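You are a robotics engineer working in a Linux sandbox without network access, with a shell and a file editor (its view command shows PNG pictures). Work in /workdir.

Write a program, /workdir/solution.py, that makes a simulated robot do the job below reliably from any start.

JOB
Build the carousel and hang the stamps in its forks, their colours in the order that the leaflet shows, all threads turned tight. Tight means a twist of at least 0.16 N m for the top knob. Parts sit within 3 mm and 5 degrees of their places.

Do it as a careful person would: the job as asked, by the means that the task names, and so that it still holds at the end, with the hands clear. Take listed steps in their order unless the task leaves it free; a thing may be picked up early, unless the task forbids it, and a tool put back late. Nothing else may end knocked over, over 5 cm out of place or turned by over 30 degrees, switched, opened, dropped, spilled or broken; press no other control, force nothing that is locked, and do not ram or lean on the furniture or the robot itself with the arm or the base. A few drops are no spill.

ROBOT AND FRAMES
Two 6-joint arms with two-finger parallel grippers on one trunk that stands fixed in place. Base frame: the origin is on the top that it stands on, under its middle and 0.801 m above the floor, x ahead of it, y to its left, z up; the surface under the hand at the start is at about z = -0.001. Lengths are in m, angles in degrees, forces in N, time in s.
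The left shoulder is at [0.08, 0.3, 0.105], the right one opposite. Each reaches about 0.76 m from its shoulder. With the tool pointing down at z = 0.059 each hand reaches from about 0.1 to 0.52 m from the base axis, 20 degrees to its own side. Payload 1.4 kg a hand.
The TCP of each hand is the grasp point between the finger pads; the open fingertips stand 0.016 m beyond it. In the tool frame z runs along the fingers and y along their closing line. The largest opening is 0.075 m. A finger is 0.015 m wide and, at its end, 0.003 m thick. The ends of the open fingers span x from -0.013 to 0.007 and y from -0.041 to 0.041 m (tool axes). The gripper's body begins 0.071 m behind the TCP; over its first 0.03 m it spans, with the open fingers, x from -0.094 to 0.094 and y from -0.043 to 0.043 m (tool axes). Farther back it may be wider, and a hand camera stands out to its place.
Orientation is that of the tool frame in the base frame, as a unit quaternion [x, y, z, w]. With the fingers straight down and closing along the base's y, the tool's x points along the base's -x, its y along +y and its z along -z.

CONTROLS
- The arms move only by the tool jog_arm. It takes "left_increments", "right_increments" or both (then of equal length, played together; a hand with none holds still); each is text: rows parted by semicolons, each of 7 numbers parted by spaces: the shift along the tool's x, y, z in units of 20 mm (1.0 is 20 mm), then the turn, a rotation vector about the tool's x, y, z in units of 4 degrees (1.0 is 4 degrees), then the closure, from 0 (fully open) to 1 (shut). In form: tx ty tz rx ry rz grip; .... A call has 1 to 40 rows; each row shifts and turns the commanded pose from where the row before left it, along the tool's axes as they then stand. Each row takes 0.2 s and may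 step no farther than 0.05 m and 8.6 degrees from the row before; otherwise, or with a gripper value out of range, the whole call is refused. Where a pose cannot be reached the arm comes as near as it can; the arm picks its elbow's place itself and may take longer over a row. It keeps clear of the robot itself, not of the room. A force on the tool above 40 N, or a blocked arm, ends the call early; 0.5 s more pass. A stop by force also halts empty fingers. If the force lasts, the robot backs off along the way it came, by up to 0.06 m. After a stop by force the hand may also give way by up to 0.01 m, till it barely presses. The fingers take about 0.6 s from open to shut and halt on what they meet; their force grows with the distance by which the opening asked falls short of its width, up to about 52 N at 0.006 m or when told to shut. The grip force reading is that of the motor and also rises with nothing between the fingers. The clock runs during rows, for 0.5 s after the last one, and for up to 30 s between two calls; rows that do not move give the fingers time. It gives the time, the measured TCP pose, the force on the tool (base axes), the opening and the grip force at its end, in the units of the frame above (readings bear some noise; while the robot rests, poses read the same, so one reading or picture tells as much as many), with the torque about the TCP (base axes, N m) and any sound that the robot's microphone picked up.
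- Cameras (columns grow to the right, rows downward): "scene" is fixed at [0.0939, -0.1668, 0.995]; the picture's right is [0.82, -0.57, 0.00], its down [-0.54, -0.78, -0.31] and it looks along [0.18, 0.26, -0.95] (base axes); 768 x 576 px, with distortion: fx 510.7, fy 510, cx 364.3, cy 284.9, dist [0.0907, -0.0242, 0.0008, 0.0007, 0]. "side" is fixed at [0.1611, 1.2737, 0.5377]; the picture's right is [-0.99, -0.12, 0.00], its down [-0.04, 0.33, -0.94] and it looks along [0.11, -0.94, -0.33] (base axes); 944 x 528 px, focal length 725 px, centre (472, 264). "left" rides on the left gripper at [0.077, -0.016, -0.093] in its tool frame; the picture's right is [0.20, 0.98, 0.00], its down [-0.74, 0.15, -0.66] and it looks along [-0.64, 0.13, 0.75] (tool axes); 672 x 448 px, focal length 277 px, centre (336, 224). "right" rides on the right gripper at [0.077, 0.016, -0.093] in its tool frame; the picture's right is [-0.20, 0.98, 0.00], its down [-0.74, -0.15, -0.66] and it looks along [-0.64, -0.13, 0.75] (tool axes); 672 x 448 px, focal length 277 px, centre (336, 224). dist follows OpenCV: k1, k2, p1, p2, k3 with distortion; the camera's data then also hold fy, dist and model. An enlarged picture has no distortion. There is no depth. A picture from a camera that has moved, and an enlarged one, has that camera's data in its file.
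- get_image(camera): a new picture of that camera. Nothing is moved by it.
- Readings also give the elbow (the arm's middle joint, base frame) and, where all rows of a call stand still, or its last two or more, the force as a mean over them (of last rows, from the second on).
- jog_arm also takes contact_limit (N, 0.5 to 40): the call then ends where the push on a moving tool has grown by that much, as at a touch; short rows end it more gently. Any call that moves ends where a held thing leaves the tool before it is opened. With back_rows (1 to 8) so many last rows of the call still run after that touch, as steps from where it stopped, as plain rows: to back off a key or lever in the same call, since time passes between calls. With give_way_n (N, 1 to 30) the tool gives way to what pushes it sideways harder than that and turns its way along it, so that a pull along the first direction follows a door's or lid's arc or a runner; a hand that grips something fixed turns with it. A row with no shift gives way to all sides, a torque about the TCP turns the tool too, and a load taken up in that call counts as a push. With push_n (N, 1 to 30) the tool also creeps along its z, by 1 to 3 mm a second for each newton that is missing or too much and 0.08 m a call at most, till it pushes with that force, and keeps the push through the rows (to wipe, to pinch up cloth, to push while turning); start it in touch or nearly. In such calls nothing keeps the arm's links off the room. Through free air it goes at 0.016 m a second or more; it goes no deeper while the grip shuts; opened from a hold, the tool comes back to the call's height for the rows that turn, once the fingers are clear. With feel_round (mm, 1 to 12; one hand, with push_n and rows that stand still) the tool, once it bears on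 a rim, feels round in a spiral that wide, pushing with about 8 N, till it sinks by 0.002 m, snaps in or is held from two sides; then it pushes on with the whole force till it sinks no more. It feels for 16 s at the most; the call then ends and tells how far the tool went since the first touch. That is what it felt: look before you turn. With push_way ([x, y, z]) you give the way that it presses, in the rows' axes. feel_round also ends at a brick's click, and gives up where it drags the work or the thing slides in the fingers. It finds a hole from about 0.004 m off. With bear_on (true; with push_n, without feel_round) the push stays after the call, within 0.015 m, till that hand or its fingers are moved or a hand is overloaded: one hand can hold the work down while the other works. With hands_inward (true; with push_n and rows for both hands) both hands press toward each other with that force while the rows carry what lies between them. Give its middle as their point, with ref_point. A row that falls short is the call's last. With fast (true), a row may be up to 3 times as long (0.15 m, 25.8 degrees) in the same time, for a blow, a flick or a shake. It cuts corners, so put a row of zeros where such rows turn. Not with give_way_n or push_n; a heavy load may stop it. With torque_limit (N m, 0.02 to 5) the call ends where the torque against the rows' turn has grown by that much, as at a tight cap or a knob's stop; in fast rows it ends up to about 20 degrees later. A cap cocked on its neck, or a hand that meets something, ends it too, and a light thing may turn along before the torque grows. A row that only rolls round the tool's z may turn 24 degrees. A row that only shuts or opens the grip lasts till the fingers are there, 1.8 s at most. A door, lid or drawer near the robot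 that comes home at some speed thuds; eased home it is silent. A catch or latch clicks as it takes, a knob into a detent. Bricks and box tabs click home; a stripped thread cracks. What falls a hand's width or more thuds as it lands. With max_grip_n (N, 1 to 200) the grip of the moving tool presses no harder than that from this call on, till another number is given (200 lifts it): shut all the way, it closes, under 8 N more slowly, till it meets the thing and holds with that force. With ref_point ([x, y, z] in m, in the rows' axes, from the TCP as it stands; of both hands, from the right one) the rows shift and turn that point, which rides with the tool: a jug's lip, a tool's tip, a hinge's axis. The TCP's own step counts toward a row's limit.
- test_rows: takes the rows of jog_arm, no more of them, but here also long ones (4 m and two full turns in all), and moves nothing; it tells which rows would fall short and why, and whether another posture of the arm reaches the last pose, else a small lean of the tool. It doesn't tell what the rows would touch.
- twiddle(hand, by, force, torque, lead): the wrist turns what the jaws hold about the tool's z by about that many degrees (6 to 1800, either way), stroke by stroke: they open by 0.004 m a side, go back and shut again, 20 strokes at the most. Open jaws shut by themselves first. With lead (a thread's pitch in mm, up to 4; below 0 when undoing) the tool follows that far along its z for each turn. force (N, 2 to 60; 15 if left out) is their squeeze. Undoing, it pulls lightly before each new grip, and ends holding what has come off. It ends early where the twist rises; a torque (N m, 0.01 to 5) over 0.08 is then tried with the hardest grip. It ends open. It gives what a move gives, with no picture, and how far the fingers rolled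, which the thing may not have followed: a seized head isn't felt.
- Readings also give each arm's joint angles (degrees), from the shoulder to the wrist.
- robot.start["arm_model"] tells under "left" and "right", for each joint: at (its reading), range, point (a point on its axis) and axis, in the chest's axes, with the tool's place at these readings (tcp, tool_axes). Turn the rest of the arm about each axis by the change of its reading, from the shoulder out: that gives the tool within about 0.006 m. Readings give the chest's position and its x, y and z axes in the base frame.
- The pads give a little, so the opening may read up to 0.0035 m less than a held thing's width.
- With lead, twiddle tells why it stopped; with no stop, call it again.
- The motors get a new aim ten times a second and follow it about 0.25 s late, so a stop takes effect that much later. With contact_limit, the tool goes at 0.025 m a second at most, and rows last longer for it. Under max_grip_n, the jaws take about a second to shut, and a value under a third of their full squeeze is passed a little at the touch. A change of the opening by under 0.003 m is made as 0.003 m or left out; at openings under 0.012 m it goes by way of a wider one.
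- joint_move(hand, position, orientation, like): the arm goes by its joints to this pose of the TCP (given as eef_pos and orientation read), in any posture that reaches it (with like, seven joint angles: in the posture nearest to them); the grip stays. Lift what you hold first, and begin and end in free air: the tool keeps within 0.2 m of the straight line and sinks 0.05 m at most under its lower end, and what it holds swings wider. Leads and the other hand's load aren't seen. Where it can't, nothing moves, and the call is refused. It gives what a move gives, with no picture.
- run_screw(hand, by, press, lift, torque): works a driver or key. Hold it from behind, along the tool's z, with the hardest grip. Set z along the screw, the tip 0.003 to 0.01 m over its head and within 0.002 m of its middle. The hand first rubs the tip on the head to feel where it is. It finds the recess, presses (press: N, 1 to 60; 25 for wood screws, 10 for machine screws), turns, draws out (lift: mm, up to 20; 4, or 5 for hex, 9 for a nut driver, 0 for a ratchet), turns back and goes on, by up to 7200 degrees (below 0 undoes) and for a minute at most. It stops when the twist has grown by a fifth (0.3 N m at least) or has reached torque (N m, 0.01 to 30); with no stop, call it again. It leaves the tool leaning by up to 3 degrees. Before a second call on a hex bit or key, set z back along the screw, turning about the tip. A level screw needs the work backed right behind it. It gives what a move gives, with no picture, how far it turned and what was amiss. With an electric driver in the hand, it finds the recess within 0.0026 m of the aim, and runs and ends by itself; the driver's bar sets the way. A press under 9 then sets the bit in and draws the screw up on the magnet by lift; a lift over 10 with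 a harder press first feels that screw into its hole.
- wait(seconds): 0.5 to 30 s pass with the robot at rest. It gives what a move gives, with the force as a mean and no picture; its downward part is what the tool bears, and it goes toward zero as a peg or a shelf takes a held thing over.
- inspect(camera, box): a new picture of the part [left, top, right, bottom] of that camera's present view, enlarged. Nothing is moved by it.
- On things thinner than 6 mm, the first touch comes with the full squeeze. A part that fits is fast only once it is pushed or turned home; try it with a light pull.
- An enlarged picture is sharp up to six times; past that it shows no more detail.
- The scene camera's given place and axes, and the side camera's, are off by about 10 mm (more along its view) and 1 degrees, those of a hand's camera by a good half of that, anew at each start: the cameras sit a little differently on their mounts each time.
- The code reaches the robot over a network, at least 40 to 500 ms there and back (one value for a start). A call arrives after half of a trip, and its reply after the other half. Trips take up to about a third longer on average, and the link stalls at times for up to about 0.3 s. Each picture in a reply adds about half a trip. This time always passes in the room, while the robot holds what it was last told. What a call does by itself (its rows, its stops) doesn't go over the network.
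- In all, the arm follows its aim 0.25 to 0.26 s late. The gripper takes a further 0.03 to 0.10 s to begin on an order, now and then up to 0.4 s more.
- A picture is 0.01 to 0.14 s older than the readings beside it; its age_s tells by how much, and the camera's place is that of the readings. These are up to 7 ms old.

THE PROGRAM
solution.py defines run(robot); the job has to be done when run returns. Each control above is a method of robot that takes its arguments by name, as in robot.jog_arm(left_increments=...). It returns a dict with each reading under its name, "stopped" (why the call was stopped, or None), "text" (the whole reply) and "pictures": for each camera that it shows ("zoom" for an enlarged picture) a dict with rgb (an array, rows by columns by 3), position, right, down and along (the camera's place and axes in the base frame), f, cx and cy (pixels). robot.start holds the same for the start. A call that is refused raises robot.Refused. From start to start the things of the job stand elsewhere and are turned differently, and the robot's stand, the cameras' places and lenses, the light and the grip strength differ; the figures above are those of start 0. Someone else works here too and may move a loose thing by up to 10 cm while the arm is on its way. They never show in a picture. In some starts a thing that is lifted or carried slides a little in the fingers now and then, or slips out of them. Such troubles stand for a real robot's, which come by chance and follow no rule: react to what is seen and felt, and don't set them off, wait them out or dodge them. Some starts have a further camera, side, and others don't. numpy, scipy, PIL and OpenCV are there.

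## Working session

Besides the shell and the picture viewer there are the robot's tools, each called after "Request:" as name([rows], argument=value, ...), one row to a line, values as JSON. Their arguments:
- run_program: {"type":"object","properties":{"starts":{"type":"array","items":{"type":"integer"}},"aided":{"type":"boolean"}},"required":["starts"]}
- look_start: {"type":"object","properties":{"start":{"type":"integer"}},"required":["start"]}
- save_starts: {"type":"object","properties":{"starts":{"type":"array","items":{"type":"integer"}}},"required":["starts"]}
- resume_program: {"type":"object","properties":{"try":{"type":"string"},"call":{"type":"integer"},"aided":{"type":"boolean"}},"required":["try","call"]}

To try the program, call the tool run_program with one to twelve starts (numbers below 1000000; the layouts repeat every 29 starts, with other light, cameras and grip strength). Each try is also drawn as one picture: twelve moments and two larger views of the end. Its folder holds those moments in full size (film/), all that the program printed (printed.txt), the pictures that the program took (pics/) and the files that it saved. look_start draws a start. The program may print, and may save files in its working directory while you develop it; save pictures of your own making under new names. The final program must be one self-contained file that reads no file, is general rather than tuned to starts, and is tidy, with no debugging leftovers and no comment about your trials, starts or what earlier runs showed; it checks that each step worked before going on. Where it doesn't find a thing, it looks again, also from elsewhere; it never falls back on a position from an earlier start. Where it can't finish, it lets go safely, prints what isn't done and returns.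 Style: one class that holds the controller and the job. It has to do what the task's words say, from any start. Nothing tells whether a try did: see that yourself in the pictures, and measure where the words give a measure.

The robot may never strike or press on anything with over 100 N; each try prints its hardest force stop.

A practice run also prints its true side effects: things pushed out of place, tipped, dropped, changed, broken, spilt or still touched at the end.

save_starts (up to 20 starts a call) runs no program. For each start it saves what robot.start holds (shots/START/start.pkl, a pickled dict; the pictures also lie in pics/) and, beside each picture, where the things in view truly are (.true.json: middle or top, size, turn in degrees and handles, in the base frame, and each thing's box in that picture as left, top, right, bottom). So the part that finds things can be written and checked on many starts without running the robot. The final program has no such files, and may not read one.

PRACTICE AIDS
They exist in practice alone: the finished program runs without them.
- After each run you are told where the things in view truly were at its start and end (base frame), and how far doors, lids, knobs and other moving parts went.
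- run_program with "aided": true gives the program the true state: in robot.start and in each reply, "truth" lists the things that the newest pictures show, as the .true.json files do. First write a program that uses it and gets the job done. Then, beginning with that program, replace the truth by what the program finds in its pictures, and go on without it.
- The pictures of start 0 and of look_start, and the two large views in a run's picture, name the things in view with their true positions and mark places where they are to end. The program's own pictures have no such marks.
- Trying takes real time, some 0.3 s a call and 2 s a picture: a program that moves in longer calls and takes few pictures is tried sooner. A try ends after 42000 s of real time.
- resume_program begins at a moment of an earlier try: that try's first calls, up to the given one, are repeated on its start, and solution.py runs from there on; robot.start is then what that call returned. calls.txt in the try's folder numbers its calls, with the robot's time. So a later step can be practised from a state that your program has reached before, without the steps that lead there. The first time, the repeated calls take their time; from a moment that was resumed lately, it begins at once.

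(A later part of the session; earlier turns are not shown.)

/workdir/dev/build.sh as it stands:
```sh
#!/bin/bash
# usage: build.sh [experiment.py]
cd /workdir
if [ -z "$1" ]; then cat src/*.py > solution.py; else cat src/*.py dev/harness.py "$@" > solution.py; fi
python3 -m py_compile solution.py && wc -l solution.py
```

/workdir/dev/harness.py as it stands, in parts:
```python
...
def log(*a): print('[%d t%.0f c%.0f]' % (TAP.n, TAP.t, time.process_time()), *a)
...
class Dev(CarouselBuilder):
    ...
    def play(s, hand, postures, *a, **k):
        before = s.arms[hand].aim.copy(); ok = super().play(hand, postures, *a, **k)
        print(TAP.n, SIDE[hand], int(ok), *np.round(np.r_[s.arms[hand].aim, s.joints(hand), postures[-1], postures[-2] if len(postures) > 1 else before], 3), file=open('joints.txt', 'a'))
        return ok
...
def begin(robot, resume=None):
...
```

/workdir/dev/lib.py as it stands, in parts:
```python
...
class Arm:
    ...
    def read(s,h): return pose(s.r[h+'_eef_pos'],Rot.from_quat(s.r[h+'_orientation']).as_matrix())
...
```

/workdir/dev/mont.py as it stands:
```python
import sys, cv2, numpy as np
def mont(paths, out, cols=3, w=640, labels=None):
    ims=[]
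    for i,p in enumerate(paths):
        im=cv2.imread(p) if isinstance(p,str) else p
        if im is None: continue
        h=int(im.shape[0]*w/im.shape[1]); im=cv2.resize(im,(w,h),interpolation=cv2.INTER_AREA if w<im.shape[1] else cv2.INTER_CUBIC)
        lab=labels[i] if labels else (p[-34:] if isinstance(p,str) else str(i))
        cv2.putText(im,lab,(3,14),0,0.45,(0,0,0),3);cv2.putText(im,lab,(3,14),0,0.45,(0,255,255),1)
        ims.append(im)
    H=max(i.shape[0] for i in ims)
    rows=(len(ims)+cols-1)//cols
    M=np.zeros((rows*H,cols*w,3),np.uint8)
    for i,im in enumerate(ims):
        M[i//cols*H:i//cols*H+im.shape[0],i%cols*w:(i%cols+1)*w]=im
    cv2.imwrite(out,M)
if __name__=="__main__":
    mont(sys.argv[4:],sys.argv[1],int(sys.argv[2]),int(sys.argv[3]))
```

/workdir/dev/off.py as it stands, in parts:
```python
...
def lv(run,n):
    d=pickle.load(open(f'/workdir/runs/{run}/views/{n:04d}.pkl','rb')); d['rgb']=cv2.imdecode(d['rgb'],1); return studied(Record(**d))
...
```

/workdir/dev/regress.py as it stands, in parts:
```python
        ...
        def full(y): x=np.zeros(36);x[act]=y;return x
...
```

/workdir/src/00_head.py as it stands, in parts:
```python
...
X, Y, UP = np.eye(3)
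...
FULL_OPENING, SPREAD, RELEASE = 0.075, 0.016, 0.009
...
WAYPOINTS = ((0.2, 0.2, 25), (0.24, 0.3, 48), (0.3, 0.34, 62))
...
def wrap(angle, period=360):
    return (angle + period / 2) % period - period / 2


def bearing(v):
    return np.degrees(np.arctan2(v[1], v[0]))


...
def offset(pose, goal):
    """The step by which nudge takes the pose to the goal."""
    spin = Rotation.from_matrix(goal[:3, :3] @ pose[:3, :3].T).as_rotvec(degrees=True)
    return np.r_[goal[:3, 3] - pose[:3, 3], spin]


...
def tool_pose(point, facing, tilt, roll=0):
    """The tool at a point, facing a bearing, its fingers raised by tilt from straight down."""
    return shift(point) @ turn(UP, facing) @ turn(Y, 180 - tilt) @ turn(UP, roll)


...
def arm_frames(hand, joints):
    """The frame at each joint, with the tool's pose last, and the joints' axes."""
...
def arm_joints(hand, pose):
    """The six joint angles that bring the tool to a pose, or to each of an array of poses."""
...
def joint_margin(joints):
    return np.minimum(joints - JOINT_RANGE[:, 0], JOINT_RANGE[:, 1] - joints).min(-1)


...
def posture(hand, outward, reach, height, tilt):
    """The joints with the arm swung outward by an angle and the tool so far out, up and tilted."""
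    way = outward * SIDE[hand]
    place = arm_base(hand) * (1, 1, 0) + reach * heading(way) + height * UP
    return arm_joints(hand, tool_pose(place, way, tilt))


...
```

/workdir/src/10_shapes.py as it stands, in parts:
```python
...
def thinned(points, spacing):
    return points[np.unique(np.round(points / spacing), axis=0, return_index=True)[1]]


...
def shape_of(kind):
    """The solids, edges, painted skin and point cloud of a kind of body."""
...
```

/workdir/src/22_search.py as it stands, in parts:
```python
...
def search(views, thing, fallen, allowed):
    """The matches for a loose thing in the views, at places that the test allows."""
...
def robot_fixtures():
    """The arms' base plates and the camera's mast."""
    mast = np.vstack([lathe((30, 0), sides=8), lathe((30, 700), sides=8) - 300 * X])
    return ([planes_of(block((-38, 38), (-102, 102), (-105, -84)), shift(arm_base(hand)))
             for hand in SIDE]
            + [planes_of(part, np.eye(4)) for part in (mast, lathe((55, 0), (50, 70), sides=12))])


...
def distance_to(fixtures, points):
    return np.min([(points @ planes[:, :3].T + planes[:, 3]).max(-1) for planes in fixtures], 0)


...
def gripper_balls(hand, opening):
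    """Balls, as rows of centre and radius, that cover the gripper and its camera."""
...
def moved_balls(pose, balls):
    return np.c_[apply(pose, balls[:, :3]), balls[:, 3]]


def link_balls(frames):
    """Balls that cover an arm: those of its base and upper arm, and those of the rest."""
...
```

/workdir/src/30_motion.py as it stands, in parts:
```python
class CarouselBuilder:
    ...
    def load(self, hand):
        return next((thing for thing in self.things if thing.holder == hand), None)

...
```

```bash
cd /workdir && grep -E '^(117|119|120|121|122|123) ' runs/018_start5/replies.txt | cut -c1-900; grep -E '^(117|119|120|121|122|123) ' runs/018_start5/joints.txt; sed -n 1,8p runs/018_start5/match.txt; ls runs/018_start5 runs/018_start5/ov | head -40
```

```text
117 jog_arm {'right_increments': 4} time_s: 159.3 | left_eef_pos: [0.1281, 0.4889, 0.1999] | left_orientation: [-0.557, 0.801, 0.127, 0.181] | left_contact_force: [0.1, 1.7, -1.1] | left_torque: [0.04, -0.05, -0.02] | left_width: 0.0751 | left_grasp_force: 0.0 | left_joint angles: [-70.1, -26.3, 0.0, 108.2, 72.6, 89.9, -0.5] | left_elbow: [0.027, 0.2091, 0.342] | right_eef_pos: [0.0435, -0.1561, 0.1017] | right_orientation: [-0.271, 0.918, 0.082, 0.276] | right_contact_force: [0.0, 0.0, 0.3] | right_torque: [-0.04, 0.09, -0.02] | right_width: 0.0459 | right_grasp_force: 0.1 | right_joint angles: [118.8, -33.4, 0.0, 134.2, 76.5, 123.4, 85.2] | right_elbow: [0.1198, -0.41, 0.3248] | right joints allow a turn about the tool's z of: [30.0, -70.0] | chest position: [0.0001, -0.0, 0.1049] | chest axes: [[1.0, 0.0, 0.0], [0.0, 1.0, 0.0], [0.0, 0.0, 1.0]]
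119 jog_arm {'right_increments': 8} time_s: 161.8 | left_eef_pos: [0.1281, 0.4889, 0.1999] | left_orientation: [-0.557, 0.801, 0.127, 0.181] | left_contact_force: [-0.3, 0.7, -0.2] | left_torque: [0.04, -0.02, 0.0] | left_width: 0.0751 | left_grasp_force: 0.1 | left_joint angles: [-70.1, -26.3, 0.0, 108.2, 72.6, 89.9, -0.5] | left_elbow: [0.027, 0.2091, 0.342] | right_eef_pos: [0.0432, -0.1547, 0.0542] | right_orientation: [-0.27, 0.918, 0.083, 0.279] | right_contact_force: [1.0, 1.1, 2.7] | right_torque: [-0.08, 0.02, 0.01] | right_width: 0.0459 | right_grasp_force: 0.1 | right_joint angles: [119.2, -32.4, 0.0, 144.6, 65.3, 123.8, 85.6] | right_elbow: [0.119, -0.4058, 0.328] | right hand out of reach, approached as far as the arm can: row 8 (row 8: the arm would meet the robot's body; short by 0.008 m and 0.0 degrees) | right joints allow a turn about the tool's z of: [0.0, -50.0] | che
120 jog_arm {'right_increments': 1} time_s: 162.6 | left_eef_pos: [0.1281, 0.4889, 0.1999] | left_orientation: [-0.557, 0.801, 0.127, 0.181] | left_contact_force: [0.3, 1.3, -0.2] | left_torque: [0.02, -0.04, -0.03] | left_width: 0.0751 | left_grasp_force: 0.0 | left_joint angles: [-70.1, -26.3, 0.0, 108.2, 72.6, 89.9, -0.5] | left_elbow: [0.027, 0.2091, 0.342] | right_eef_pos: [0.0435, -0.1545, 0.0536] | right_orientation: [-0.269, 0.918, 0.083, 0.279] | right_contact_force: [-1.0, 1.2, 2.3] | right_torque: [-0.05, 0.05, 0.01] | right_width: 0.0459 | right_grasp_force: 0.0 | right_joint angles: [119.0, -32.4, 0.0, 144.8, 65.0, 123.8, 85.6] | right_elbow: [0.119, -0.4058, 0.328] | right hand out of reach, approached as far as the arm can: row 1 (row 1: the arm would meet the robot's body; short by 0.004 m and 0.0 degrees) | right joints allow a turn about the tool's z of: [0.0, -50.0] |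 
121 jog_arm {'right_increments': 1} time_s: 163.4 | left_eef_pos: [0.1281, 0.4889, 0.1999] | left_orientation: [-0.557, 0.801, 0.127, 0.181] | left_contact_force: [-0.3, 1.6, -0.2] | left_torque: [0.04, -0.05, -0.05] | left_width: 0.0751 | left_grasp_force: 0.0 | left_joint angles: [-70.1, -26.3, 0.0, 108.2, 72.6, 89.9, -0.5] | left_elbow: [0.027, 0.2091, 0.342] | right_eef_pos: [0.0435, -0.1545, 0.0536] | right_orientation: [-0.269, 0.918, 0.083, 0.279] | right_contact_force: [-1.0, 1.5, 2.1] | right_torque: [-0.08, 0.05, 0.03] | right_width: 0.0459 | right_grasp_force: 0.0 | right_joint angles: [119.0, -32.4, 0.0, 144.8, 65.0, 123.8, 85.6] | right_elbow: [0.119, -0.4058, 0.328] | right hand out of reach, approached as far as the arm can: row 1 (row 1: the arm would meet the robot's body; short by 0.003 m and 0.0 degrees) | right joints allow a turn about the tool's z of: [0.0, -50.0] |
122 jog_arm {'right_increments': 1} time_s: 164.3 | left_eef_pos: [0.1281, 0.4889, 0.1999] | left_orientation: [-0.557, 0.801, 0.127, 0.181] | left_contact_force: [-0.6, 0.8, -0.3] | left_torque: [0.06, -0.03, -0.02] | left_width: 0.0751 | left_grasp_force: 0.1 | left_joint angles: [-70.1, -26.3, 0.0, 108.2, 72.6, 89.9, -0.5] | left_elbow: [0.027, 0.2091, 0.342] | right_eef_pos: [0.0435, -0.1545, 0.0536] | right_orientation: [-0.269, 0.918, 0.083, 0.279] | right_contact_force: [-1.5, 1.2, 1.8] | right_torque: [-0.03, 0.02, 0.04] | right_width: 0.0459 | right_grasp_force: 0.0 | right_joint angles: [119.0, -32.4, 0.0, 144.8, 65.0, 123.8, 85.6] | right_elbow: [0.119, -0.4058, 0.328] | right hand out of reach, approached as far as the arm can: row 1 (row 1: the arm would meet the robot's body; short by 0.004 m and 0.0 degrees) | right joints allow a turn about the tool's z of: [0.0, -50.0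] |
123 jog_arm {'left_increments': 12} time_s: 167.4 | left_eef_pos: [-0.1341, 0.5696, 0.22] | left_orientation: [0.86, -0.449, -0.216, -0.109] | left_contact_force: [2.6, -3.1, -4.4] | left_torque: [0.04, 0.02, -0.05] | left_width: 0.0751 | left_grasp_force: 0.1 | left_joint angles: [-125.6, 0.0, 0.0, 84.3, 67.6, 90.0, -0.7] | left_elbow: [0.0482, 0.3161, 0.3692] | right_eef_pos: [0.0435, -0.1545, 0.0535] | right_orientation: [-0.269, 0.918, 0.083, 0.279] | right_contact_force: [-2.2, 1.8, 2.5] | right_torque: [-0.02, -0.02, 0.0] | right_width: 0.0459 | right_grasp_force: 0.1 | right_joint angles: [119.0, -32.4, 0.0, 144.8, 65.0, 123.8, 85.6] | right_elbow: [0.119, -0.4058, 0.328] | left joints allow a turn about the tool's z of: [120.0, -120.0] | chest position: [0.0001, -0.0, 0.1049] | chest axes: [[1.0, 0.0, 0.0], [0.0, 1.0, 0.0], [0.0, 0.0, 1.0]]
117 -1 1 118.679 -33.301 133.766 76.851 123.8 85.253 118.814 -33.461 134.166 76.535 123.383 85.092 118.679 -33.301 133.766 76.851 123.8 85.253 -124.98 -0.674 84.655 67.728 90.255 0.117
119 -1 1 118.639 -32.632 146.828 63.095 123.798 85.207 119.074 -32.47 144.634 65.236 123.751 85.506 118.639 -32.632 146.828 63.095 123.798 85.207 118.656 -32.949 145.312 64.924 123.762 85.198
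120 -1 1 118.639 -32.632 146.828 63.095 123.798 85.207 118.929 -32.454 144.768 65.027 123.757 85.458 118.639 -32.632 146.828 63.095 123.798 85.207 118.835 -32.559 145.841 64.058 123.777 85.341
121 -1 1 118.639 -32.632 146.828 63.095 123.798 85.207 118.929 -32.454 144.768 65.027 123.757 85.458 118.639 -32.632 146.828 63.095 123.798 85.207 118.77 -32.552 145.901 63.965 123.779 85.32
122 -1 1 118.639 -32.632 146.828 63.095 123.798 85.207 118.929 -32.454 144.768 65.027 123.757 85.458 118.639 -32.632 146.828 63.095 123.798 85.207 118.77 -32.552 145.901 63.965 123.779 85.32
123 1 1 -125.0 -0.422 84.753 67.669 90.0 0.0 -125.646 0.048 84.287 67.658 90.004 -0.785 -125.0 -0.422 84.753 67.669 90.0 0.0 -70.047 -26.196 108.042 72.831 89.971 -0.369
86 scene foot 0.75 [-0.8 -0.8  2.2  0.1 -0.1 -0.1]
118 right knob 0.84 [ 0.4 -0.4  1.6  1.   1.   0.6]
122 steer 4 [ 1.8 -1.6 -8.6 -0.  -0.1 -0.1]
127 scene foot 0.76 [-0.3 -0.3  0.9  0.1 -0.2 -0. ]
161 right knob 0.85 [ 1.1 -1.5  2.   0.9  0.8  0.7]
165 steer 4 [  3.2  -0.9 -14.6  -0.2  -0.3  -0. ]
170 scene foot 0.74 [-0.2 -0.2  0.7  0.1 -0.2 -0.2]
205 right knob 0.83 [ 0.5 -0.5  2.   0.9  1.   0.4]
runs/018_start5:
calls.txt
film
film.png
joints.txt
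log.txt
mark_0113.pkl
mark_0156.pkl
mark_0199.pkl
mark_0243.pkl
mark_0285.pkl
mark_0328.pkl
mark_0372.pkl
mark_0415.pkl
marks.txt
match.txt
ov
pics
printed.txt
replies.txt
solution.py
views

runs/018_start5/ov:
0086_scene_carousel.jpg
0118_right_knob.jpg
0127_scene_carousel.jpg
0161_right_knob.jpg
0170_scene_carousel.jpg
0205_right_knob.jpg
0214_scene_carousel.jpg
0248_right_knob.jpg
0257_scene_carousel.jpg
0291_right_knob.jpg
0300_scene_carousel.jpg
0334_right_knob.jpg
0343_scene_carousel.jpg
0378_right_knob.jpg
0387_scene_carousel.jpg
0421_right_knob.jpg
```

```bash
cd /workdir && grep -l test_rows runs/*/calls.txt | head; grep -h "robot's body\|would meet\|out of reach" runs/01[5-8]*/replies.txt | sed 's/.*approached as far as the arm can//; s/|.*//' | sed 's/row[s]* [0-9, -]*//g; s/short by.*//' | sort | uniq -c; for d in runs/018*; do echo $d $(grep -h "out of reach" $d/replies.txt | cut -d' ' -f1 | tr '\n' ' '); done; python3 - <<'E'
exec(open('/workdir/dev/off.py').read())
a=lv('018_start5',112); b=lv('018_start5',118)
s=cv2.imread(glob.glob('/workdir/shots/5/pics/*scene.png')[0])
mont([s,a.rgb[...,::-1],lv('018_start5',4).rgb[...,::-1],lv('018_start5',5).rgb[...,::-1]],'dev/m1.png',2,700)
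E
```

```text
runs/003_start0/calls.txt
      3 : (: joint 1 at its end (1 is at the shoulder); 
     53 : (: joint 4 at its end (1 is at the shoulder); 
      1 : (: the arm would meet the other arm; 
     33 : (: the arm would meet the robot's body; 
runs/018_start11 130
runs/018_start4 786 787 791 794 810 814
runs/018_start5 119 120 121 122 162 163 164 165 206 207 208 209 249 250 251 252 292 293 294 295 335 336 337 338 379 380 381 382 422 423 424 425
runs/018_start6 1039 1044 1048 1052 1057 1062 1068 1073 1112 1118 1122 1126 1131 1136 1141 1146 1184 1189 1193 1197 1202 1207 1212 1217 1223 1254 1260 1264 1268 1273 1278 1284 1289 1295 1327 1333 1337 1341 1346 1351 1357 1362 1368 1401 1406 1410 1414 1419 1424 1429 1434
runs/018_start7
```

View /workdir/dev/m1.png

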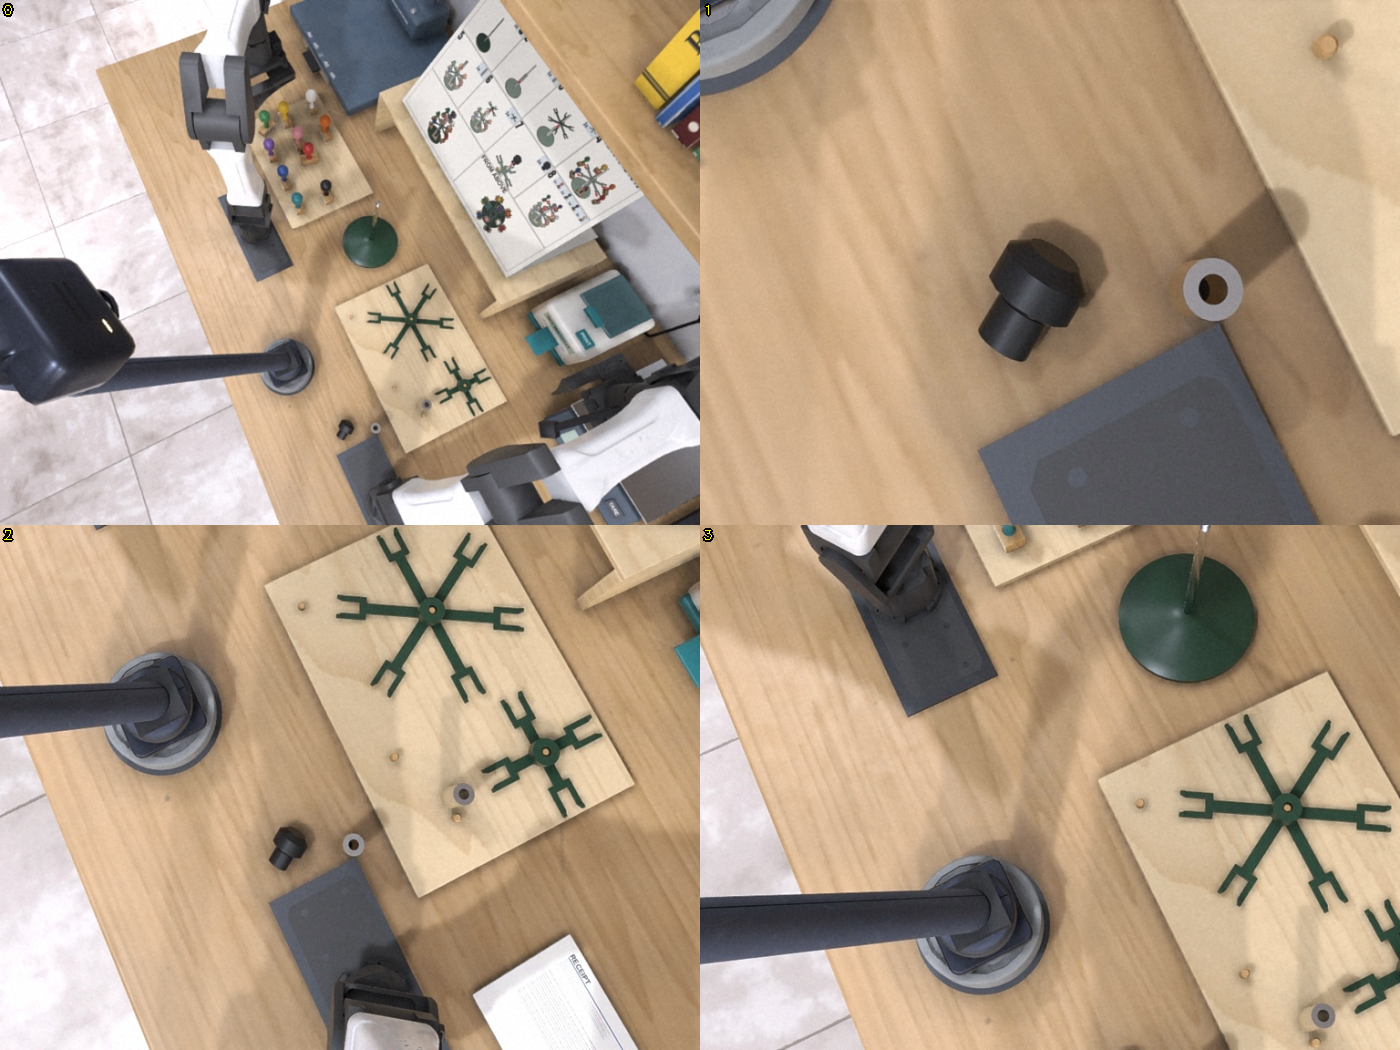

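```bash
cd /workdir && grep -n test_rows runs/003_start0/calls.txt | head -3 | cut -c1-300; grep -n -B2 -A12 test_rows dev/e3.py | head -60; grep -i -m6 "row" runs/003_start0/printed.txt runs/003_start0/log.txt 2>/dev/null| cut -c1-600; grep -E '^130 ' runs/018_start11/replies.txt | cut -c1-1200;  grep -E '^(12[6-9]|13[0-2]) ' runs/018_start11/joints.txt | cut -c1-130
```

```text
66:66 67.8 s test_rows
runs/003_start0/printed.txt:{'stopped': None, 'text': 'left hand would fall short: row 1 (row 1: joint 4 at its end (1 is at the shoulder); short by 0.092 m and 0.0 degrees; no clear posture reaches the last pose from here; it does with the tool turned by [21.0, -21.0, 0.0] degrees about the base axes)', 'left hand would fall short': 'row 1 (row 1: joint 4 at its end (1 is at the shoulder); short by 0.092 m and 0.0 degrees; no clear posture reaches the last pose from here; it does with the tool turned by [21.0, -21.0, 0.0] degrees about the base axes)', 'pictures': {}}
130 jog_arm {'left_increments': 38} time_s: 170.0 | left_eef_pos: [0.1345, -0.176, 0.2471] | left_orientation: [0.594, 0.631, -0.372, 0.334] | left_contact_force: [-0.5, 5.5, -4.2] | left_torque: [-0.05, -0.02, 0.07] | left_width: 0.0343 | left_grasp_force: 0.1 | left_joint angles: [77.1, 6.7, 0.0, 88.1, 26.1, 77.6, -2.5] | left_elbow: [0.0711, 0.2509, 0.367] | left hand out of reach, approached as far as the arm can: row 33 (row 33: the arm would meet the other arm; short by 0.004 m and 0.0 degrees) | right_eef_pos: [0.1268, -0.4901, 0.198] | right_orientation: [0.562, 0.798, -0.127, 0.178] | right_contact_force: [0.3, -2.2, 1.6] | right_torque: [-0.03, -0.02, -0.05] | right_width: 0.0749 | right_grasp_force: 0.0 | right_joint angles: [-70.5, -26.2, 0.0, 108.5, 72.3, 90.1, -0.2] | right_elbow: [0.0278, -0.2091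, 0.342] | left joints allow a turn about the tool's z of: [10.0, -120.0] | chest position: [0.0001, 0.0003, 0.105] | chest axes: [[1.0, 0.0, 0.0], [0.0, 1.0, 0.0], [0.0, 0.0, 1.0]]
129 -1 1 -70.0 -26.01 107.844 73.166 90.0 0.0 -70.512 -26.097 108.444 72.397 90.064 -0.215 -70.0 -26.01 107.844 73.166 90.0 0.0 -7
130 1 1 77.925 8.006 110.186 2.368 77.618 -2.614 77.105 6.605 88.258 25.958 77.7 -2.432 77.925 8.006 110.186 2.368 77.618 -2.614 7
```

```bash
cd /workdir && cat > dev/e10.py <<'E'
import re
def rows_for(b, hand, poses, opening):
    pose = arm_frames(hand, b.arms[hand].aim)[0][-1]; rows = []
    for p in poses:
        s = offset(np.eye(4), inv(pose) @ p); pose = p
        rows.append([*s[:3] / 0.02, *s[3:] / 4, 1 - opening / FULL_OPENING])
    return "; ".join(" ".join(f"{v:.5f}" for v in r) for r in rows)
def run(robot):
    b = begin(robot); rng = np.random.default_rng(1); out = []
    try:
        hand = 'right'
        b.arms[hand].opening = 0.04
        b.play('left', [posture('left', 70, *WAYPOINTS[0])])
        b.play(hand, [posture(hand, -30, 0.24, 0.28, 30)])
        t0 = time.time()
        while len(out) < 700 and time.time() - t0 < 900:
            p = rng.uniform((-0.03, -0.45, 0), (0.2, 0.0, 0)); facing = rng.uniform(-180, 180); tilt = rng.uniform(-30, 58)
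            zs = np.linspace(0.2, 0.005, 27)
            P = [tool_pose(p + z * UP, facing, tilt) for z in zs]; J = np.array([arm_joints(hand, q) for q in P])
            ok = joint_margin(J) > 1
            if not ok[-12:].all(): continue
            first = 0 if ok.all() else np.flatnonzero(~ok).max() + 1
            P, J = P[first:], J[first:]
            mid = b.arms[hand].aim.copy(); mid[0] = J[0, 0]
            A = np.vstack([np.linspace(b.arms[hand].aim, mid, 6)[1:], np.linspace(mid, J[0], 9)[1:-1], J])
            r = b.robot.r.test_rows(right_increments=rows_for(b, hand, [arm_frames(hand, a)[0][-1] for a in A], 0.04))
            out.append((A, r['text']))
            if len(out) < 6: log(r)
        log(len(out), time.time() - t0)
    except Exception: traceback.print_exc(file=sys.stdout)
    pickle.dump(out, open('probe.pkl', 'wb'))
E
dev/build.sh dev/e10.py
```

```text
2150 solution.py
```

Request:
run_program(starts=[5])

```text
start 5: the program ran to its end; ended at 109 s after 702 calls; force stops 0; side effects: none; picture: runs/019_start5/film.png
truly, at the start (base frame, m): carousel foot middle [0.273, 0.163, 0.101], turned -161.0 degrees; spacer tube middle [0.1, -0.177, 0.032], turned -93.0 degrees; large wheel middle [0.265, -0.027, 0.015], turned -90.0 degrees; office stamp middle [0.238, 0.398, 0.04], turned 165.0 degrees; office stamp middle [0.301, 0.444, 0.04], turned -90.0 degrees; office stamp middle [0.233, 0.516, 0.04], turned -90.0 degrees; office stamp middle [0.185, 0.513, 0.04], turned 22.0 degrees; office stamp middle [0.165, 0.372, 0.04], turned -90.0 degrees; office stamp middle [0.233, 0.3, 0.04], turned -90.0 degrees; spacer tube middle [0.201, -0.182, 0.04], turned -99.0 degrees; small wheel middle [0.294, -0.185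, 0.015], turned -90.0 degrees; office stamp middle [0.301, 0.516, 0.04], turned -90.0 degrees; office stamp middle [0.165, 0.444, 0.04], turned -90.0 degrees; office stamp middle [0.165, 0.3, 0.04], turned -90.0 degrees; office stamp middle [0.233, 0.444, 0.04], turned -90.0 degrees; top knob middle [0.05, -0.156, 0.011], turned 72.0 degrees
truly, at the end (base frame, m): carousel foot middle [0.273, 0.163, 0.101], turned -161.0 degrees; spacer tube middle [0.1, -0.177, 0.032], turned -93.0 degrees; large wheel middle [0.265, -0.027, 0.015], turned -90.0 degrees; office stamp middle [0.238, 0.398, 0.04], turned 165.0 degrees; office stamp middle [0.301, 0.444, 0.04], turned -90.0 degrees; office stamp middle [0.233, 0.516, 0.04], turned -90.0 degrees; office stamp middle [0.185, 0.513, 0.04], turned 22.0 degrees; office stamp middle [0.165, 0.372, 0.04], turned -90.0 degrees; office stamp middle [0.233, 0.3, 0.04], turned -90.0 degrees; spacer tube middle [0.201, -0.182, 0.04], turned -99.0 degrees; small wheel middle [0.294, -0.185, 0.015], turned -90.0 degrees; office stamp middle [0.301, 0.516, 0.04], turned -90.0 degrees; office stamp middle [0.165, 0.444, 0.04], turned -90.0 degrees; office stamp middle [0.165, 0.3, 0.04], turned -90.0 degrees; office stamp middle [0.233, 0.444, 0.04], turned -90.0 degrees; top knob middle [0.05, -0.156, 0.011], turned 72.0 degrees
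```

```bash
cd /workdir && d=$(ls -d runs/* | tail -1); cut -c1-700 $d/log.txt
```

```text
[2 t5 c0] {'stopped': None, 'text': "right hand would fall short: row 21, 22, 23, 24, 25, 26, 27, 28, 29, 30, 31, 32, 33, 34, 35 (row 21: the arm would meet the robot's body; short by 0.008 m and 0.0 degrees; no clear posture reaches the last pose from here; it does with the tool turned by [10.0, 28.0, 0.0] degrees about the base axes)", 'right hand would fall short': "row 21, 22, 23, 24, 25, 26, 27, 28, 29, 30, 31, 32, 33, 34, 35 (row 21: the arm would meet the robot's body; short by 0.008 m and 0.0 degrees; no clear posture reaches the last pose from here; it does with the tool turned by [10.0, 28.0, 0.0] degrees about the base axes)", 'pictures': {}}
[2 t5 c0] {'stopped': None, 'text': 'every row is in reach', 'every row is in reach': '', 'pictures': {}}
[2 t5 c0] {'stopped': None, 'text': "right hand would fall short: row 31 (row 31: the arm would meet the robot's body; short by 0.008 m and 0.0 degrees; no clear posture reaches the last pose from here; it does with the tool turned by [-13.0, 8.0, -1.0] degrees about the base axes)", 'right hand would fall short': "row 31 (row 31: the arm would meet the robot's body; short by 0.008 m and 0.0 degrees; no clear posture reaches the last pose from here; it does with the tool turned by [-13.0, 8.0, -1.0] degrees about the base axes)", 'pictures': {}}
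[2 t5 c0] {'stopped': None, 'text': "right hand would fall short: row 21, 22, 23, 24, 25, 26, 27, 28, 29 (row 21: the arm would meet the robot's body; short by 0.01 m and 0.0 degrees; no clear posture reaches the last pose from here)", 'right hand would fall short': "row 21, 22, 23, 24, 25, 26, 27, 28, 29 (row 21: the arm would meet the robot's body; short by 0.01 m and 0.0 degrees; no clear posture reaches the last pose from here)", 'pictures': {}}
[2 t5 c0] {'stopped': None, 'text': 'every row is in reach', 'every row is in reach': '', 'pictures': {}}
[2 t5 c10] 700 152.2915210723877
```

```bash
cd /workdir && cat > /tmp/p.py <<'E'
exec(open('/workdir/dev/off.py').read())
import re
out=pickle.load(open('runs/019_start5/probe.pkl','rb'))
free=[];hit=[]
for A,t in out:
    m=re.search(r'\(row (\d+): ([^;]*);',t)
    if not m: free+=list(A[12:]); continue
    k=int(m[1])-1
    free+=list(A[12:k])
    if 'body' in m[2] and k>12: hit.append(A[k])
print(Counter(re.search(r'\(row (\d+): ([^;]*);',t)[2] if '(row' in t else 'ok' for A,t in out)); print(len(free),len(hit))
fx=robot_fixtures()
def feats(j):
    fr=arm_frames('right',j)[0]; near,far=link_balls(fr); g=moved_balls(fr[-1],gripper_balls('right',0.04))
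    parts=dict(cam=g[:7],wrist=np.vstack([g[7:11],far[8:]]),palm=g[11:31],fing=g[31:]*(1,1,1,0),fore=far[:8])
    d={}
    for n,b in parts.items():
        d[n+'-plate']=(distance_to(fx[1:2],b[:,:3])-b[:,3]).min(); d[n+'-mast']=(distance_to(fx[2:],b[:,:3])-b[:,3]).min()
        d[n+'-base']=((cdist(b[:,:3],near[:3,:3])-near[:3,3]).min(1)-b[:,3]).min()
    return d,fr[-1]
R=[]
for j in hit:
    d,T=feats(j); k=sorted(d,key=d.get)[:2]; R.append((k[0],round(d[k[0]]*1000),k[1],round(d[k[1]]*1000),(T[:3,3]*1000).round(),round(wrap(bearing(T[:3,1])-90)),round(np.degrees(np.arcsin(-T[2,0])))))
for n in sorted({r[0] for r in R}):
    v=[r[1] for r in R if r[0]==n]; F=[feats(j)[0][n] for j in free[::3]]
    print(n,len(v),np.percentile(v,(0,25,50,75,100)),'min free',np.sort(F)[:3]*1000)
for r in sorted(R,key=lambda r:-r[1])[:25]: print(r)
pickle.dump((np.array(free),np.array(hit)),open('/tmp/fh.pkl','wb'))
E
python3 /tmp/p.py
```

```text
Counter({"the arm would meet the robot's body": 440, 'ok': 260})
9044 305
cam-base 83 [-17. -10.  -3.   4.  23.] min free [-12.34 -11.24 -11.13]
cam-mast 11 [-20. -13.  11.  21.  37.] min free [-18.68 -15.66 -15.33]
cam-plate 4 [-2.    8.5  17.   22.25 23.  ] min free [-3.32  3.89  3.89]
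fing-base 79 [-8. -3.  0. 11. 31.] min free [-2.04 -1.71 -1.61]
fing-mast 42 [-7.  -1.   3.  14.5 32. ] min free [-4.99 -4.07 -3.95]
fing-plate 26 [ 3.    8.5  12.   18.75 30.  ] min free [6.63 6.63 8.17]
palm-base 40 [-10.    -3.25   4.     9.25  29.  ] min free [-9.71 -5.7  -5.14]
palm-mast 16 [-14.    -8.25  -3.5   25.25  35.  ] min free [-6.62 -6.26 -6.17]
wrist-mast 4 [ 8.  14.  21.5 29.5 37. ] min free [-15.07 -11.55 -11.42]
('cam-mast', 37, 'wrist-mast', 39, array([ 53., -53., 178.]), 22, 38)
('wrist-mast', 37, 'palm-mast', 39, array([ 52., -31., 185.]), -136, -19)
('palm-mast', 35, 'fing-mast', 37, array([  -6., -100.,  140.]), 72, 10)
('palm-mast', 35, 'fing-mast', 37, array([ 32., -17., 185.]), 50, 45)
('palm-mast', 34, 'fing-mast', 34, array([ 24., -11., 185.]), 54, 36)
('fing-mast', 32, 'palm-mast', 34, array([ 40.,  -0., 125.]), 126, 23)
('fing-base', 31, 'fing-plate', 38, array([  24., -407.,   72.]), -73, -24)
('fing-plate', 30, 'cam-base', 37, array([ 117., -203.,   65.]), 65, -24)
('fing-base', 30, 'fing-plate', 30, array([  34., -420.,   65.]), -163, -24)
('palm-base', 29, 'fing-plate', 30, array([  57., -134.,   27.]), 151, 45)
('fing-base', 29, 'cam-base', 30, array([  15., -389.,  132.]), -113, 23)
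('fing-base', 29, 'fing-plate', 30, array([  44., -170.,   65.]), 172, -25)
('palm-mast', 29, 'cam-mast', 32, array([ 48.,  -2., 132.]), 44, 34)
('wrist-mast', 27, 'palm-mast', 42, array([ -20., -120.,   87.]), -141, 26)
('fing-mast', 27, 'palm-mast', 41, array([ 80., -23., 110.]), 144, 10)
('fing-mast', 26, 'palm-mast', 30, array([ 88., -22., 110.]), 162, -3)
('cam-mast', 25, 'fing-mast', 34, array([ 95., -14., 103.]), 16, 11)
('fing-mast', 25, 'wrist-mast', 31, array([ 59., -82.,  95.]), -163, -4)
('fing-plate', 25, 'palm-plate', 36, array([  80., -131.,   12.]), 24, 40)
('palm-mast', 24, 'fing-mast', 30, array([  19., -182.,   65.]), 57, -20)
('fing-mast', 24, 'wrist-mast', 27, array([ 57., -99., 110.]), 151, -5)
('cam-base', 23, 'cam-plate', 24, array([156., -96.,  20.]), 61, 31)
('cam-plate', 23, 'cam-base', 30, array([ 192., -149.,   50.]), 26, 44)
('fing-base', 23, 'cam-base', 31, array([ 114., -223.,  132.]), 61, 24)
('fing-plate', 22, 'palm-base', 23, array([  80., -162.,   57.]), 175, 6)
```

```bash
cd /workdir && sed -i "s/gripper_balls('right',0.04)/gripper_balls('right',0.075)/" /tmp/p.py && python3 /tmp/p.py | head -24
```

```text
Counter({"the arm would meet the robot's body": 440, 'ok': 260})
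9044 305
cam-base 83 [-17. -10.  -3.   4.  30.] min free [-12.34 -11.24 -11.13]
cam-mast 11 [-20. -13.  11.  21.  37.] min free [-18.68 -15.66 -15.33]
cam-plate 4 [-2.    8.5  17.   22.25 23.  ] min free [-3.32  3.89  3.89]
fing-base 111 [-22. -17.  -9.   5.  28.] min free [-17.24 -17.2  -17.01]
fing-mast 57 [-21. -11.   2.  15.  29.] min free [-14.   -13.62 -12.86]
fing-plate 28 [-6.   -0.25  7.   11.5  30.  ] min free [-1.1  -0.81  0.29]
palm-base 7 [-10.  -2.   3.   7.  10.] min free [-9.71 -5.7  -5.14]
palm-mast 2 [-14.  -13.5 -13.  -12.5 -12. ] min free [-6.62 -6.26 -6.17]
wrist-mast 2 [ 8.   12.75 17.5  22.25 27.  ] min free [-15.07 -11.55 -11.42]
('cam-mast', 37, 'wrist-mast', 39, array([ 53., -53., 178.]), 22, 38)
('cam-base', 30, 'fing-base', 34, array([  15., -389.,  132.]), -113, 23)
('fing-plate', 30, 'cam-base', 37, array([ 117., -203.,   65.]), 65, -24)
('fing-mast', 29, 'wrist-mast', 37, array([ 52., -31., 185.]), -136, -19)
('fing-base', 28, 'cam-base', 31, array([ 114., -223.,  132.]), 61, 24)
('fing-mast', 27, 'palm-mast', 30, array([ 88., -22., 110.]), 162, -3)
('wrist-mast', 27, 'fing-mast', 29, array([ -20., -120.,   87.]), -141, 26)
('fing-mast', 26, 'wrist-mast', 27, array([ 57., -99., 110.]), 151, -5)
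('fing-mast', 26, 'palm-mast', 41, array([ 80., -23., 110.]), 144, 10)
('fing-mast', 26, 'palm-mast', 29, array([ 48.,  -2., 132.]), 44, 34)
('cam-mast', 25, 'fing-mast', 34, array([ 95., -14., 103.]), 16, 11)
('fing-base', 25, 'fing-plate', 38, array([  24., -407.,   72.]), -73, -24)
('fing-base', 24, 'cam-base', 39, array([ -14., -238.,  110.]), 148, 1)
```

```bash
cd /workdir && cat > /tmp/p2.py <<'E'
exec(open('/workdir/dev/off.py').read())
from scipy.optimize import least_squares
free,hit=pickle.load(open('/tmp/fh.pkl','rb'))
TF=np.array([arm_frames('right',j)[0][-1] for j in free]); TH=np.array([arm_frames('right',j)[0][-1] for j in hit])
def sdbox(p,c,h):
    q=np.abs(p-c)-h; return norm(np.maximum(q,0),axis=-1)+np.minimum(q.max(-1),0)
def sdcap(p,a,b,r):
    t=np.clip(((p-a)@(b-a))/((b-a)@(b-a)),0,1); return norm(p-a-t[...,None]*(b-a),axis=-1)-r
def model(x,T):
    S=x[:4*K].reshape(K,4); y=x[4*K:]
    P=np.einsum('nij,kj->nki',T[:,:3,:3],S[:,:3])+T[:,None,:3,3]*1000
    d=np.stack([sdbox(P,y[0:3],y[3:6]),sdbox(P,y[6:9],y[9:12])-y[12],sdbox(P,y[13:16],y[16:19])-y[19],sdcap(P,y[20:23],y[23:26],y[26])],-1)
    return (d-S[:,3:]).reshape(len(T),-1)
K=9
S0=[(87,18,-104,20),(0,0,-5,10),(-20,25,-25,15),(-20,-25,-25,15),(-75,30,-60,20),(-75,-30,-60,20),(-44,0,-140,35),(60,30,-70,5),(60,-30,-70,5)]
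x0=np.r_[np.ravel(S0),60,-300,10,38,100,10, 60,-300,60,20,20,40,20, 0,0,30,30,30,30,20, 0,0,0,-100,0,230,30].astype(float)
def res(x):
    return np.r_[model(x,TH).min(1)+2,np.minimum(model(x,TF[::2]).min(1),0),(x-x0)*0.02]
r=least_squares(res,x0,loss='soft_l1',f_scale=3,max_nfev=120); x=r.x
print(x[:4*K].reshape(K,4).round()); y=x[4*K:]; print(y[:6].round(),y[6:13].round(),y[13:20].round(),y[20:].round())
h=model(x,TH); print(np.percentile(h.min(1),(0,5,25,50,75,95,100)),np.sort(model(x,TF).min(1))[[0,5,20,50]]); print(np.bincount(h.argmin(1),minlength=4*K).reshape(K,4))
E
time python3 /tmp/p2.py
```

```text
[[  96.   21. -106.   -0.]
 [  -5.    4.  -10.   18.]
 [  -4.   34.  -64.   10.]
 [ -11.  -31.  -44.    9.]
 [ -85.   38.  -60.    6.]
 [ -69.  -28.  -66.   21.]
 [ -44.    0. -140.   35.]
 [  99.   23.  -52.  -26.]
 [  39.  -14.  -82.  -33.]]
[  60. -297.   42.   44.  114.   18.] [  59. -300.   48.   -1.   -1.   34.   81.] [-12.   2.  31.  18.   5.  31.  45.] [ 18.   4.   6. -70.  -0. 243.  39.]
[-17.23  -7.02  -3.58  -1.38   1.58   9.03  43.37] [-13.99  -6.91  -4.38  -3.03]
[[11 35  3  3]
 [44 29  9  2]
 [ 4 15  9  6]
 [11 15  2  2]
 [ 8  7  9 10]
 [ 4  9  3  8]
 [ 0  0  0  0]
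 [ 0 46  1  0]
 [ 0  0  0  0]]
real	1m8.235s
user	1m7.588s
sys	0m0.106s
```

```bash
cd /workdir && cat > /tmp/p3.py <<'E'
exec(open('/workdir/dev/off.py').read())
free,hit=pickle.load(open('/tmp/fh.pkl','rb'))
TF=np.array([arm_frames('right',j)[0][-1] for j in free]); TH=np.array([arm_frames('right',j)[0][-1] for j in hit])
pts=np.vstack([thinned(shape_of(s).cloud,0.005)+s*0.02*Y for s in (1,-1)]+[thinned(shape_of('palm').cloud,0.008)])
P=(np.einsum('nij,kj->nki',TF[:,:3,:3],pts)+TF[:,None,:3,3]).reshape(-1,3)*1000
ims=[]
def sl(sel,a,b,lo,hi):
    q=P[sel]; im=np.full((int(hi[1]-lo[1])*2,int(hi[0]-lo[0])*2,3),255,'u1')
    u=((q[:,a]-lo[0])*2).astype(int); v=((hi[1]-q[:,b])*2).astype(int); k=(u>=0)&(v>=0)&(u<im.shape[1])&(v<im.shape[0]); im[v[k],u[k]]=0
    im=cv2.erode(im,np.ones((3,3)))
    for g in range(-500,500,50):
        cv2.line(im,(int((g-lo[0])*2),0),(int((g-lo[0])*2),2000),(0,0,255),1); cv2.putText(im,str(g),(int((g-lo[0])*2),30),0,0.5,(0,0,255),2)
        cv2.line(im,(0,int((hi[1]-g)*2)),(2000,int((hi[1]-g)*2)),(0,0,255),1); cv2.putText(im,str(g),(0,int((hi[1]-g)*2)),0,0.5,(0,0,255),2)
    ims.append(im)
sl(abs(P[:,0]-60)<25,1,2,(-480,-10),(50,260))
sl(abs(P[:,0]-10)<20,1,2,(-480,-10),(50,260))
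for z in (12,40,70,110): sl(abs(P[:,2]-z)<8,1,0,(-480,-90),(50,180))
mont(ims,'dev/m1.png',2,750)
E
python3 /tmp/p3.py
```

```text
(no output)
```

View /workdir/dev/m1.png

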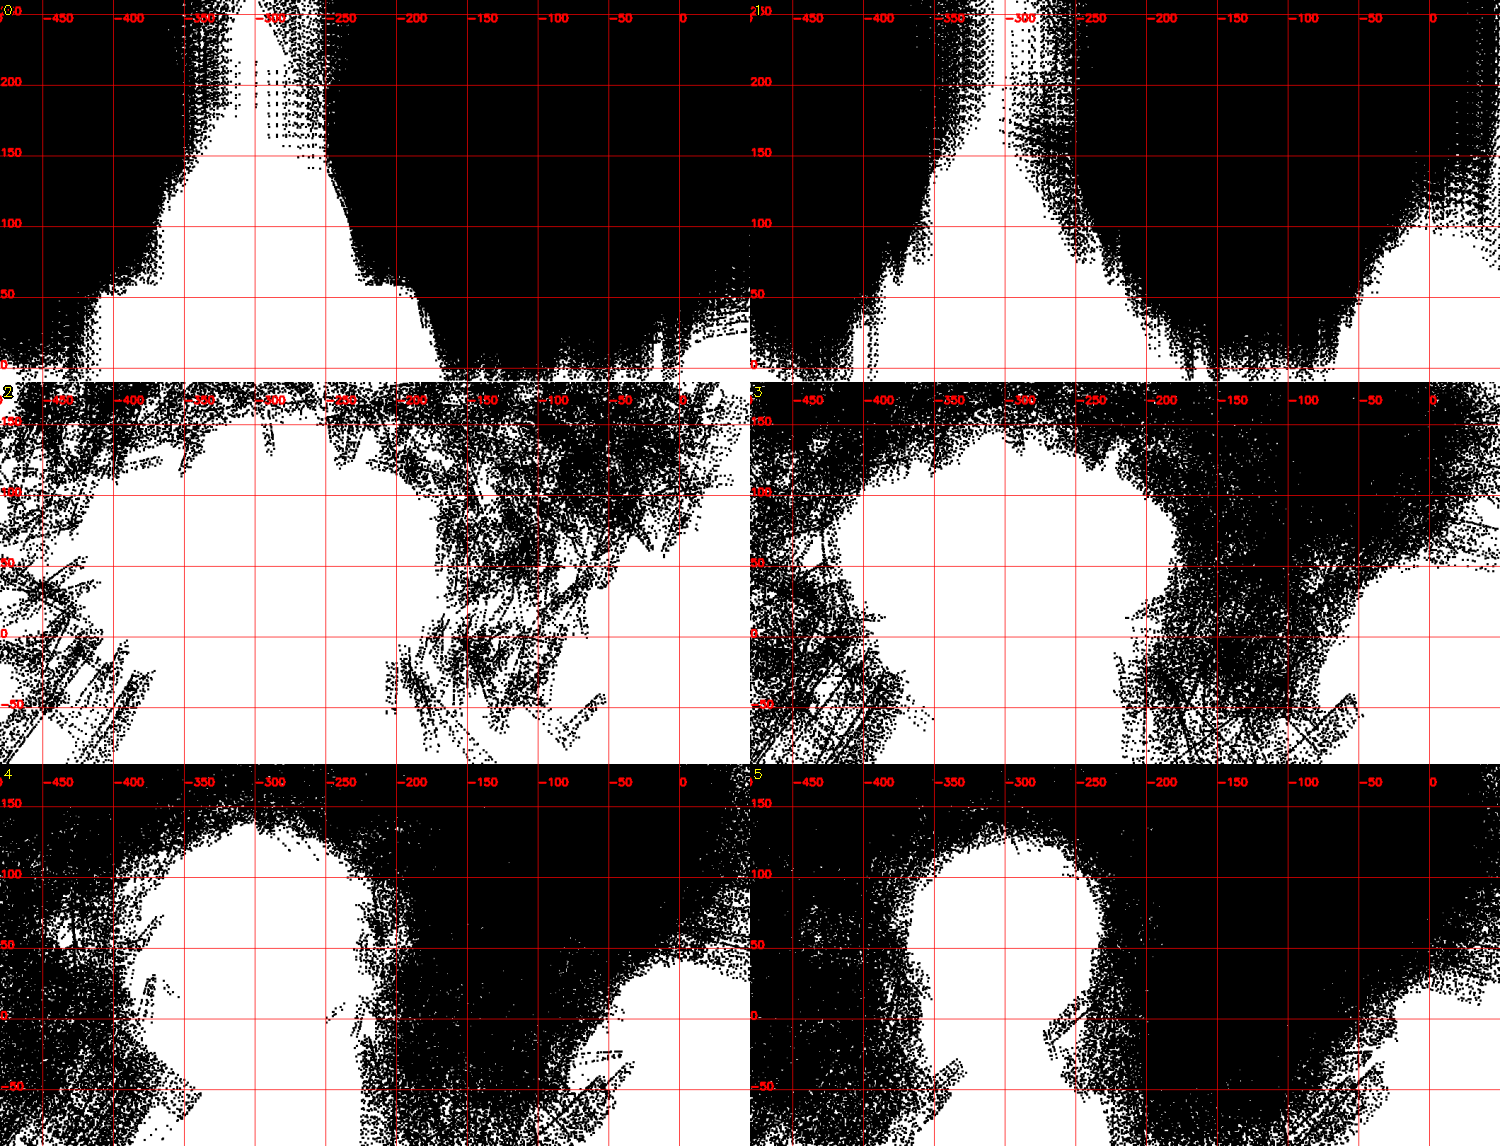

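```bash
cd /workdir && cat > /tmp/p2.py <<'E'
exec(open('/workdir/dev/off.py').read())
from scipy.optimize import least_squares
free,hit=pickle.load(open('/tmp/fh.pkl','rb'))
TF=np.array([arm_frames('right',j)[0][-1] for j in free]); TH=np.array([arm_frames('right',j)[0][-1] for j in hit])
def sdcap(p,c):
    a,b,r=c[:3],c[3:6],c[6]; t=np.clip(((p-a)@(b-a))/((b-a)@(b-a)),0,1); return norm(p-a-t[...,None]*(b-a),axis=-1)-r
G0=np.array([(-5,25,-5,-60,30,-55,20),(-5,-25,-5,-60,-30,-55,20),(-44,-20,-80,-44,20,-80,45),(87,10,-104,87,25,-104,20),(-44,0,-100,-44,0,-190,35)],float)
B0=np.array([(60,-370,10,60,-230,10,45),(60,-300,10,60,-300,100,60),(0,0,0,-100,0,230,40),(0,0,10,0,0,40,60)],float)
K=len(G0)
def model(x,T):
    C=x.reshape(-1,7); G,B=C[:K],C[K:]
    S=np.linspace(G[:,:3],G[:,3:6],6,axis=1)
    P=np.einsum('nij,ksj->nksi',T[:,:3,:3],S)+T[:,None,None,:3,3]*1000
    d=np.stack([sdcap(P,b).min(-1) for b in B],-1)
    return (d-G[:,6:]).reshape(len(T),-1)
x=x0=np.r_[G0.ravel(),B0.ravel()]
for it in range(3):
    F=TF[model(x,TF).min(1)<18]
    def res(x): return np.r_[np.maximum(model(x,TH).min(1),0),np.minimum(model(x,F).min(1),0),(x-x0)*0.03]
    x=least_squares(res,x,loss='soft_l1',f_scale=2,max_nfev=40).x
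print(x.reshape(-1,7).round())
h=model(x,TH); print(np.percentile(h.min(1),(0,5,25,50,75,90,95,100)),np.sort(model(x,TF).min(1))[[0,5,20,50]]); print(np.bincount(h.argmin(1),minlength=4*K).reshape(K,4))
for i in np.argsort(-h.min(1))[:8]: T=TH[i]; print(h[i].min().round(),(T[:3,3]*1000).round(),round(wrap(bearing(T[:3,1])-90)),round(np.degrees(np.arcsin(-T[2,0]))),hit[i].round())
E
time python3 /tmp/p2.py
```

```text
[[   2.   13.   -2.  -85.   34.  -67.   19.]
 [  -1.  -21.   -6.  -86.  -33.  -60.   16.]
 [ -45.  -39.  -90.  -17.   30.  -82.   32.]
 [  71.    7. -118.   96.   22.  -98.    8.]
 [ -44.   -0. -100.  -44.    0. -190.   35.]
 [  57. -362.   24.   58. -227.   15.   49.]
 [  67. -303.   16.   60. -300.  102.   61.]
 [  15.   17.    6.  -57.   -3.  222.   26.]
 [   7.  -16.    7.   -6.    3.   68.   39.]]
[-16.07  -9.45  -4.21  -0.82   2.71   7.48  11.57  32.47] [-9.21 -7.48 -4.58 -2.54]
[[41 27  8 22]
 [38 16  5  7]
 [ 0 23  9  8]
 [13 80  3  5]
 [ 0  0  0  0]]
32.0 [ -20. -120.   87.] -141 26 [ 105.  -10.  122.   79.   66. -116.]
22.0 [ 53. -53. 178.] 22 38 [108.  -9. 103.  83. 128.  84.]
20.0 [  15. -389.  132.] -113 23 [-118.  -51.  131.   77.   88.   -5.]
18.0 [ -16. -118.    5.] -156 34 [  97.   -4.  138.   57.   58. -110.]
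18.0 [  21. -132.   20.] 54 56 [144. -25. 158.  47. 146.  90.]
16.0 [  80. -131.   12.] 24 40 [109. -24. 152.  48. 130.  83.]
16.0 [ 114. -223.  132.] 61 24 [ 53. -53. 132.  78.  87.  -7.]
16.0 [ 153. -148.   12.] 158 -28 [ 94.  -1. 143.  51. 115. -61.]
real	1m52.956s
user	1m51.767s
sys	0m0.129s
```

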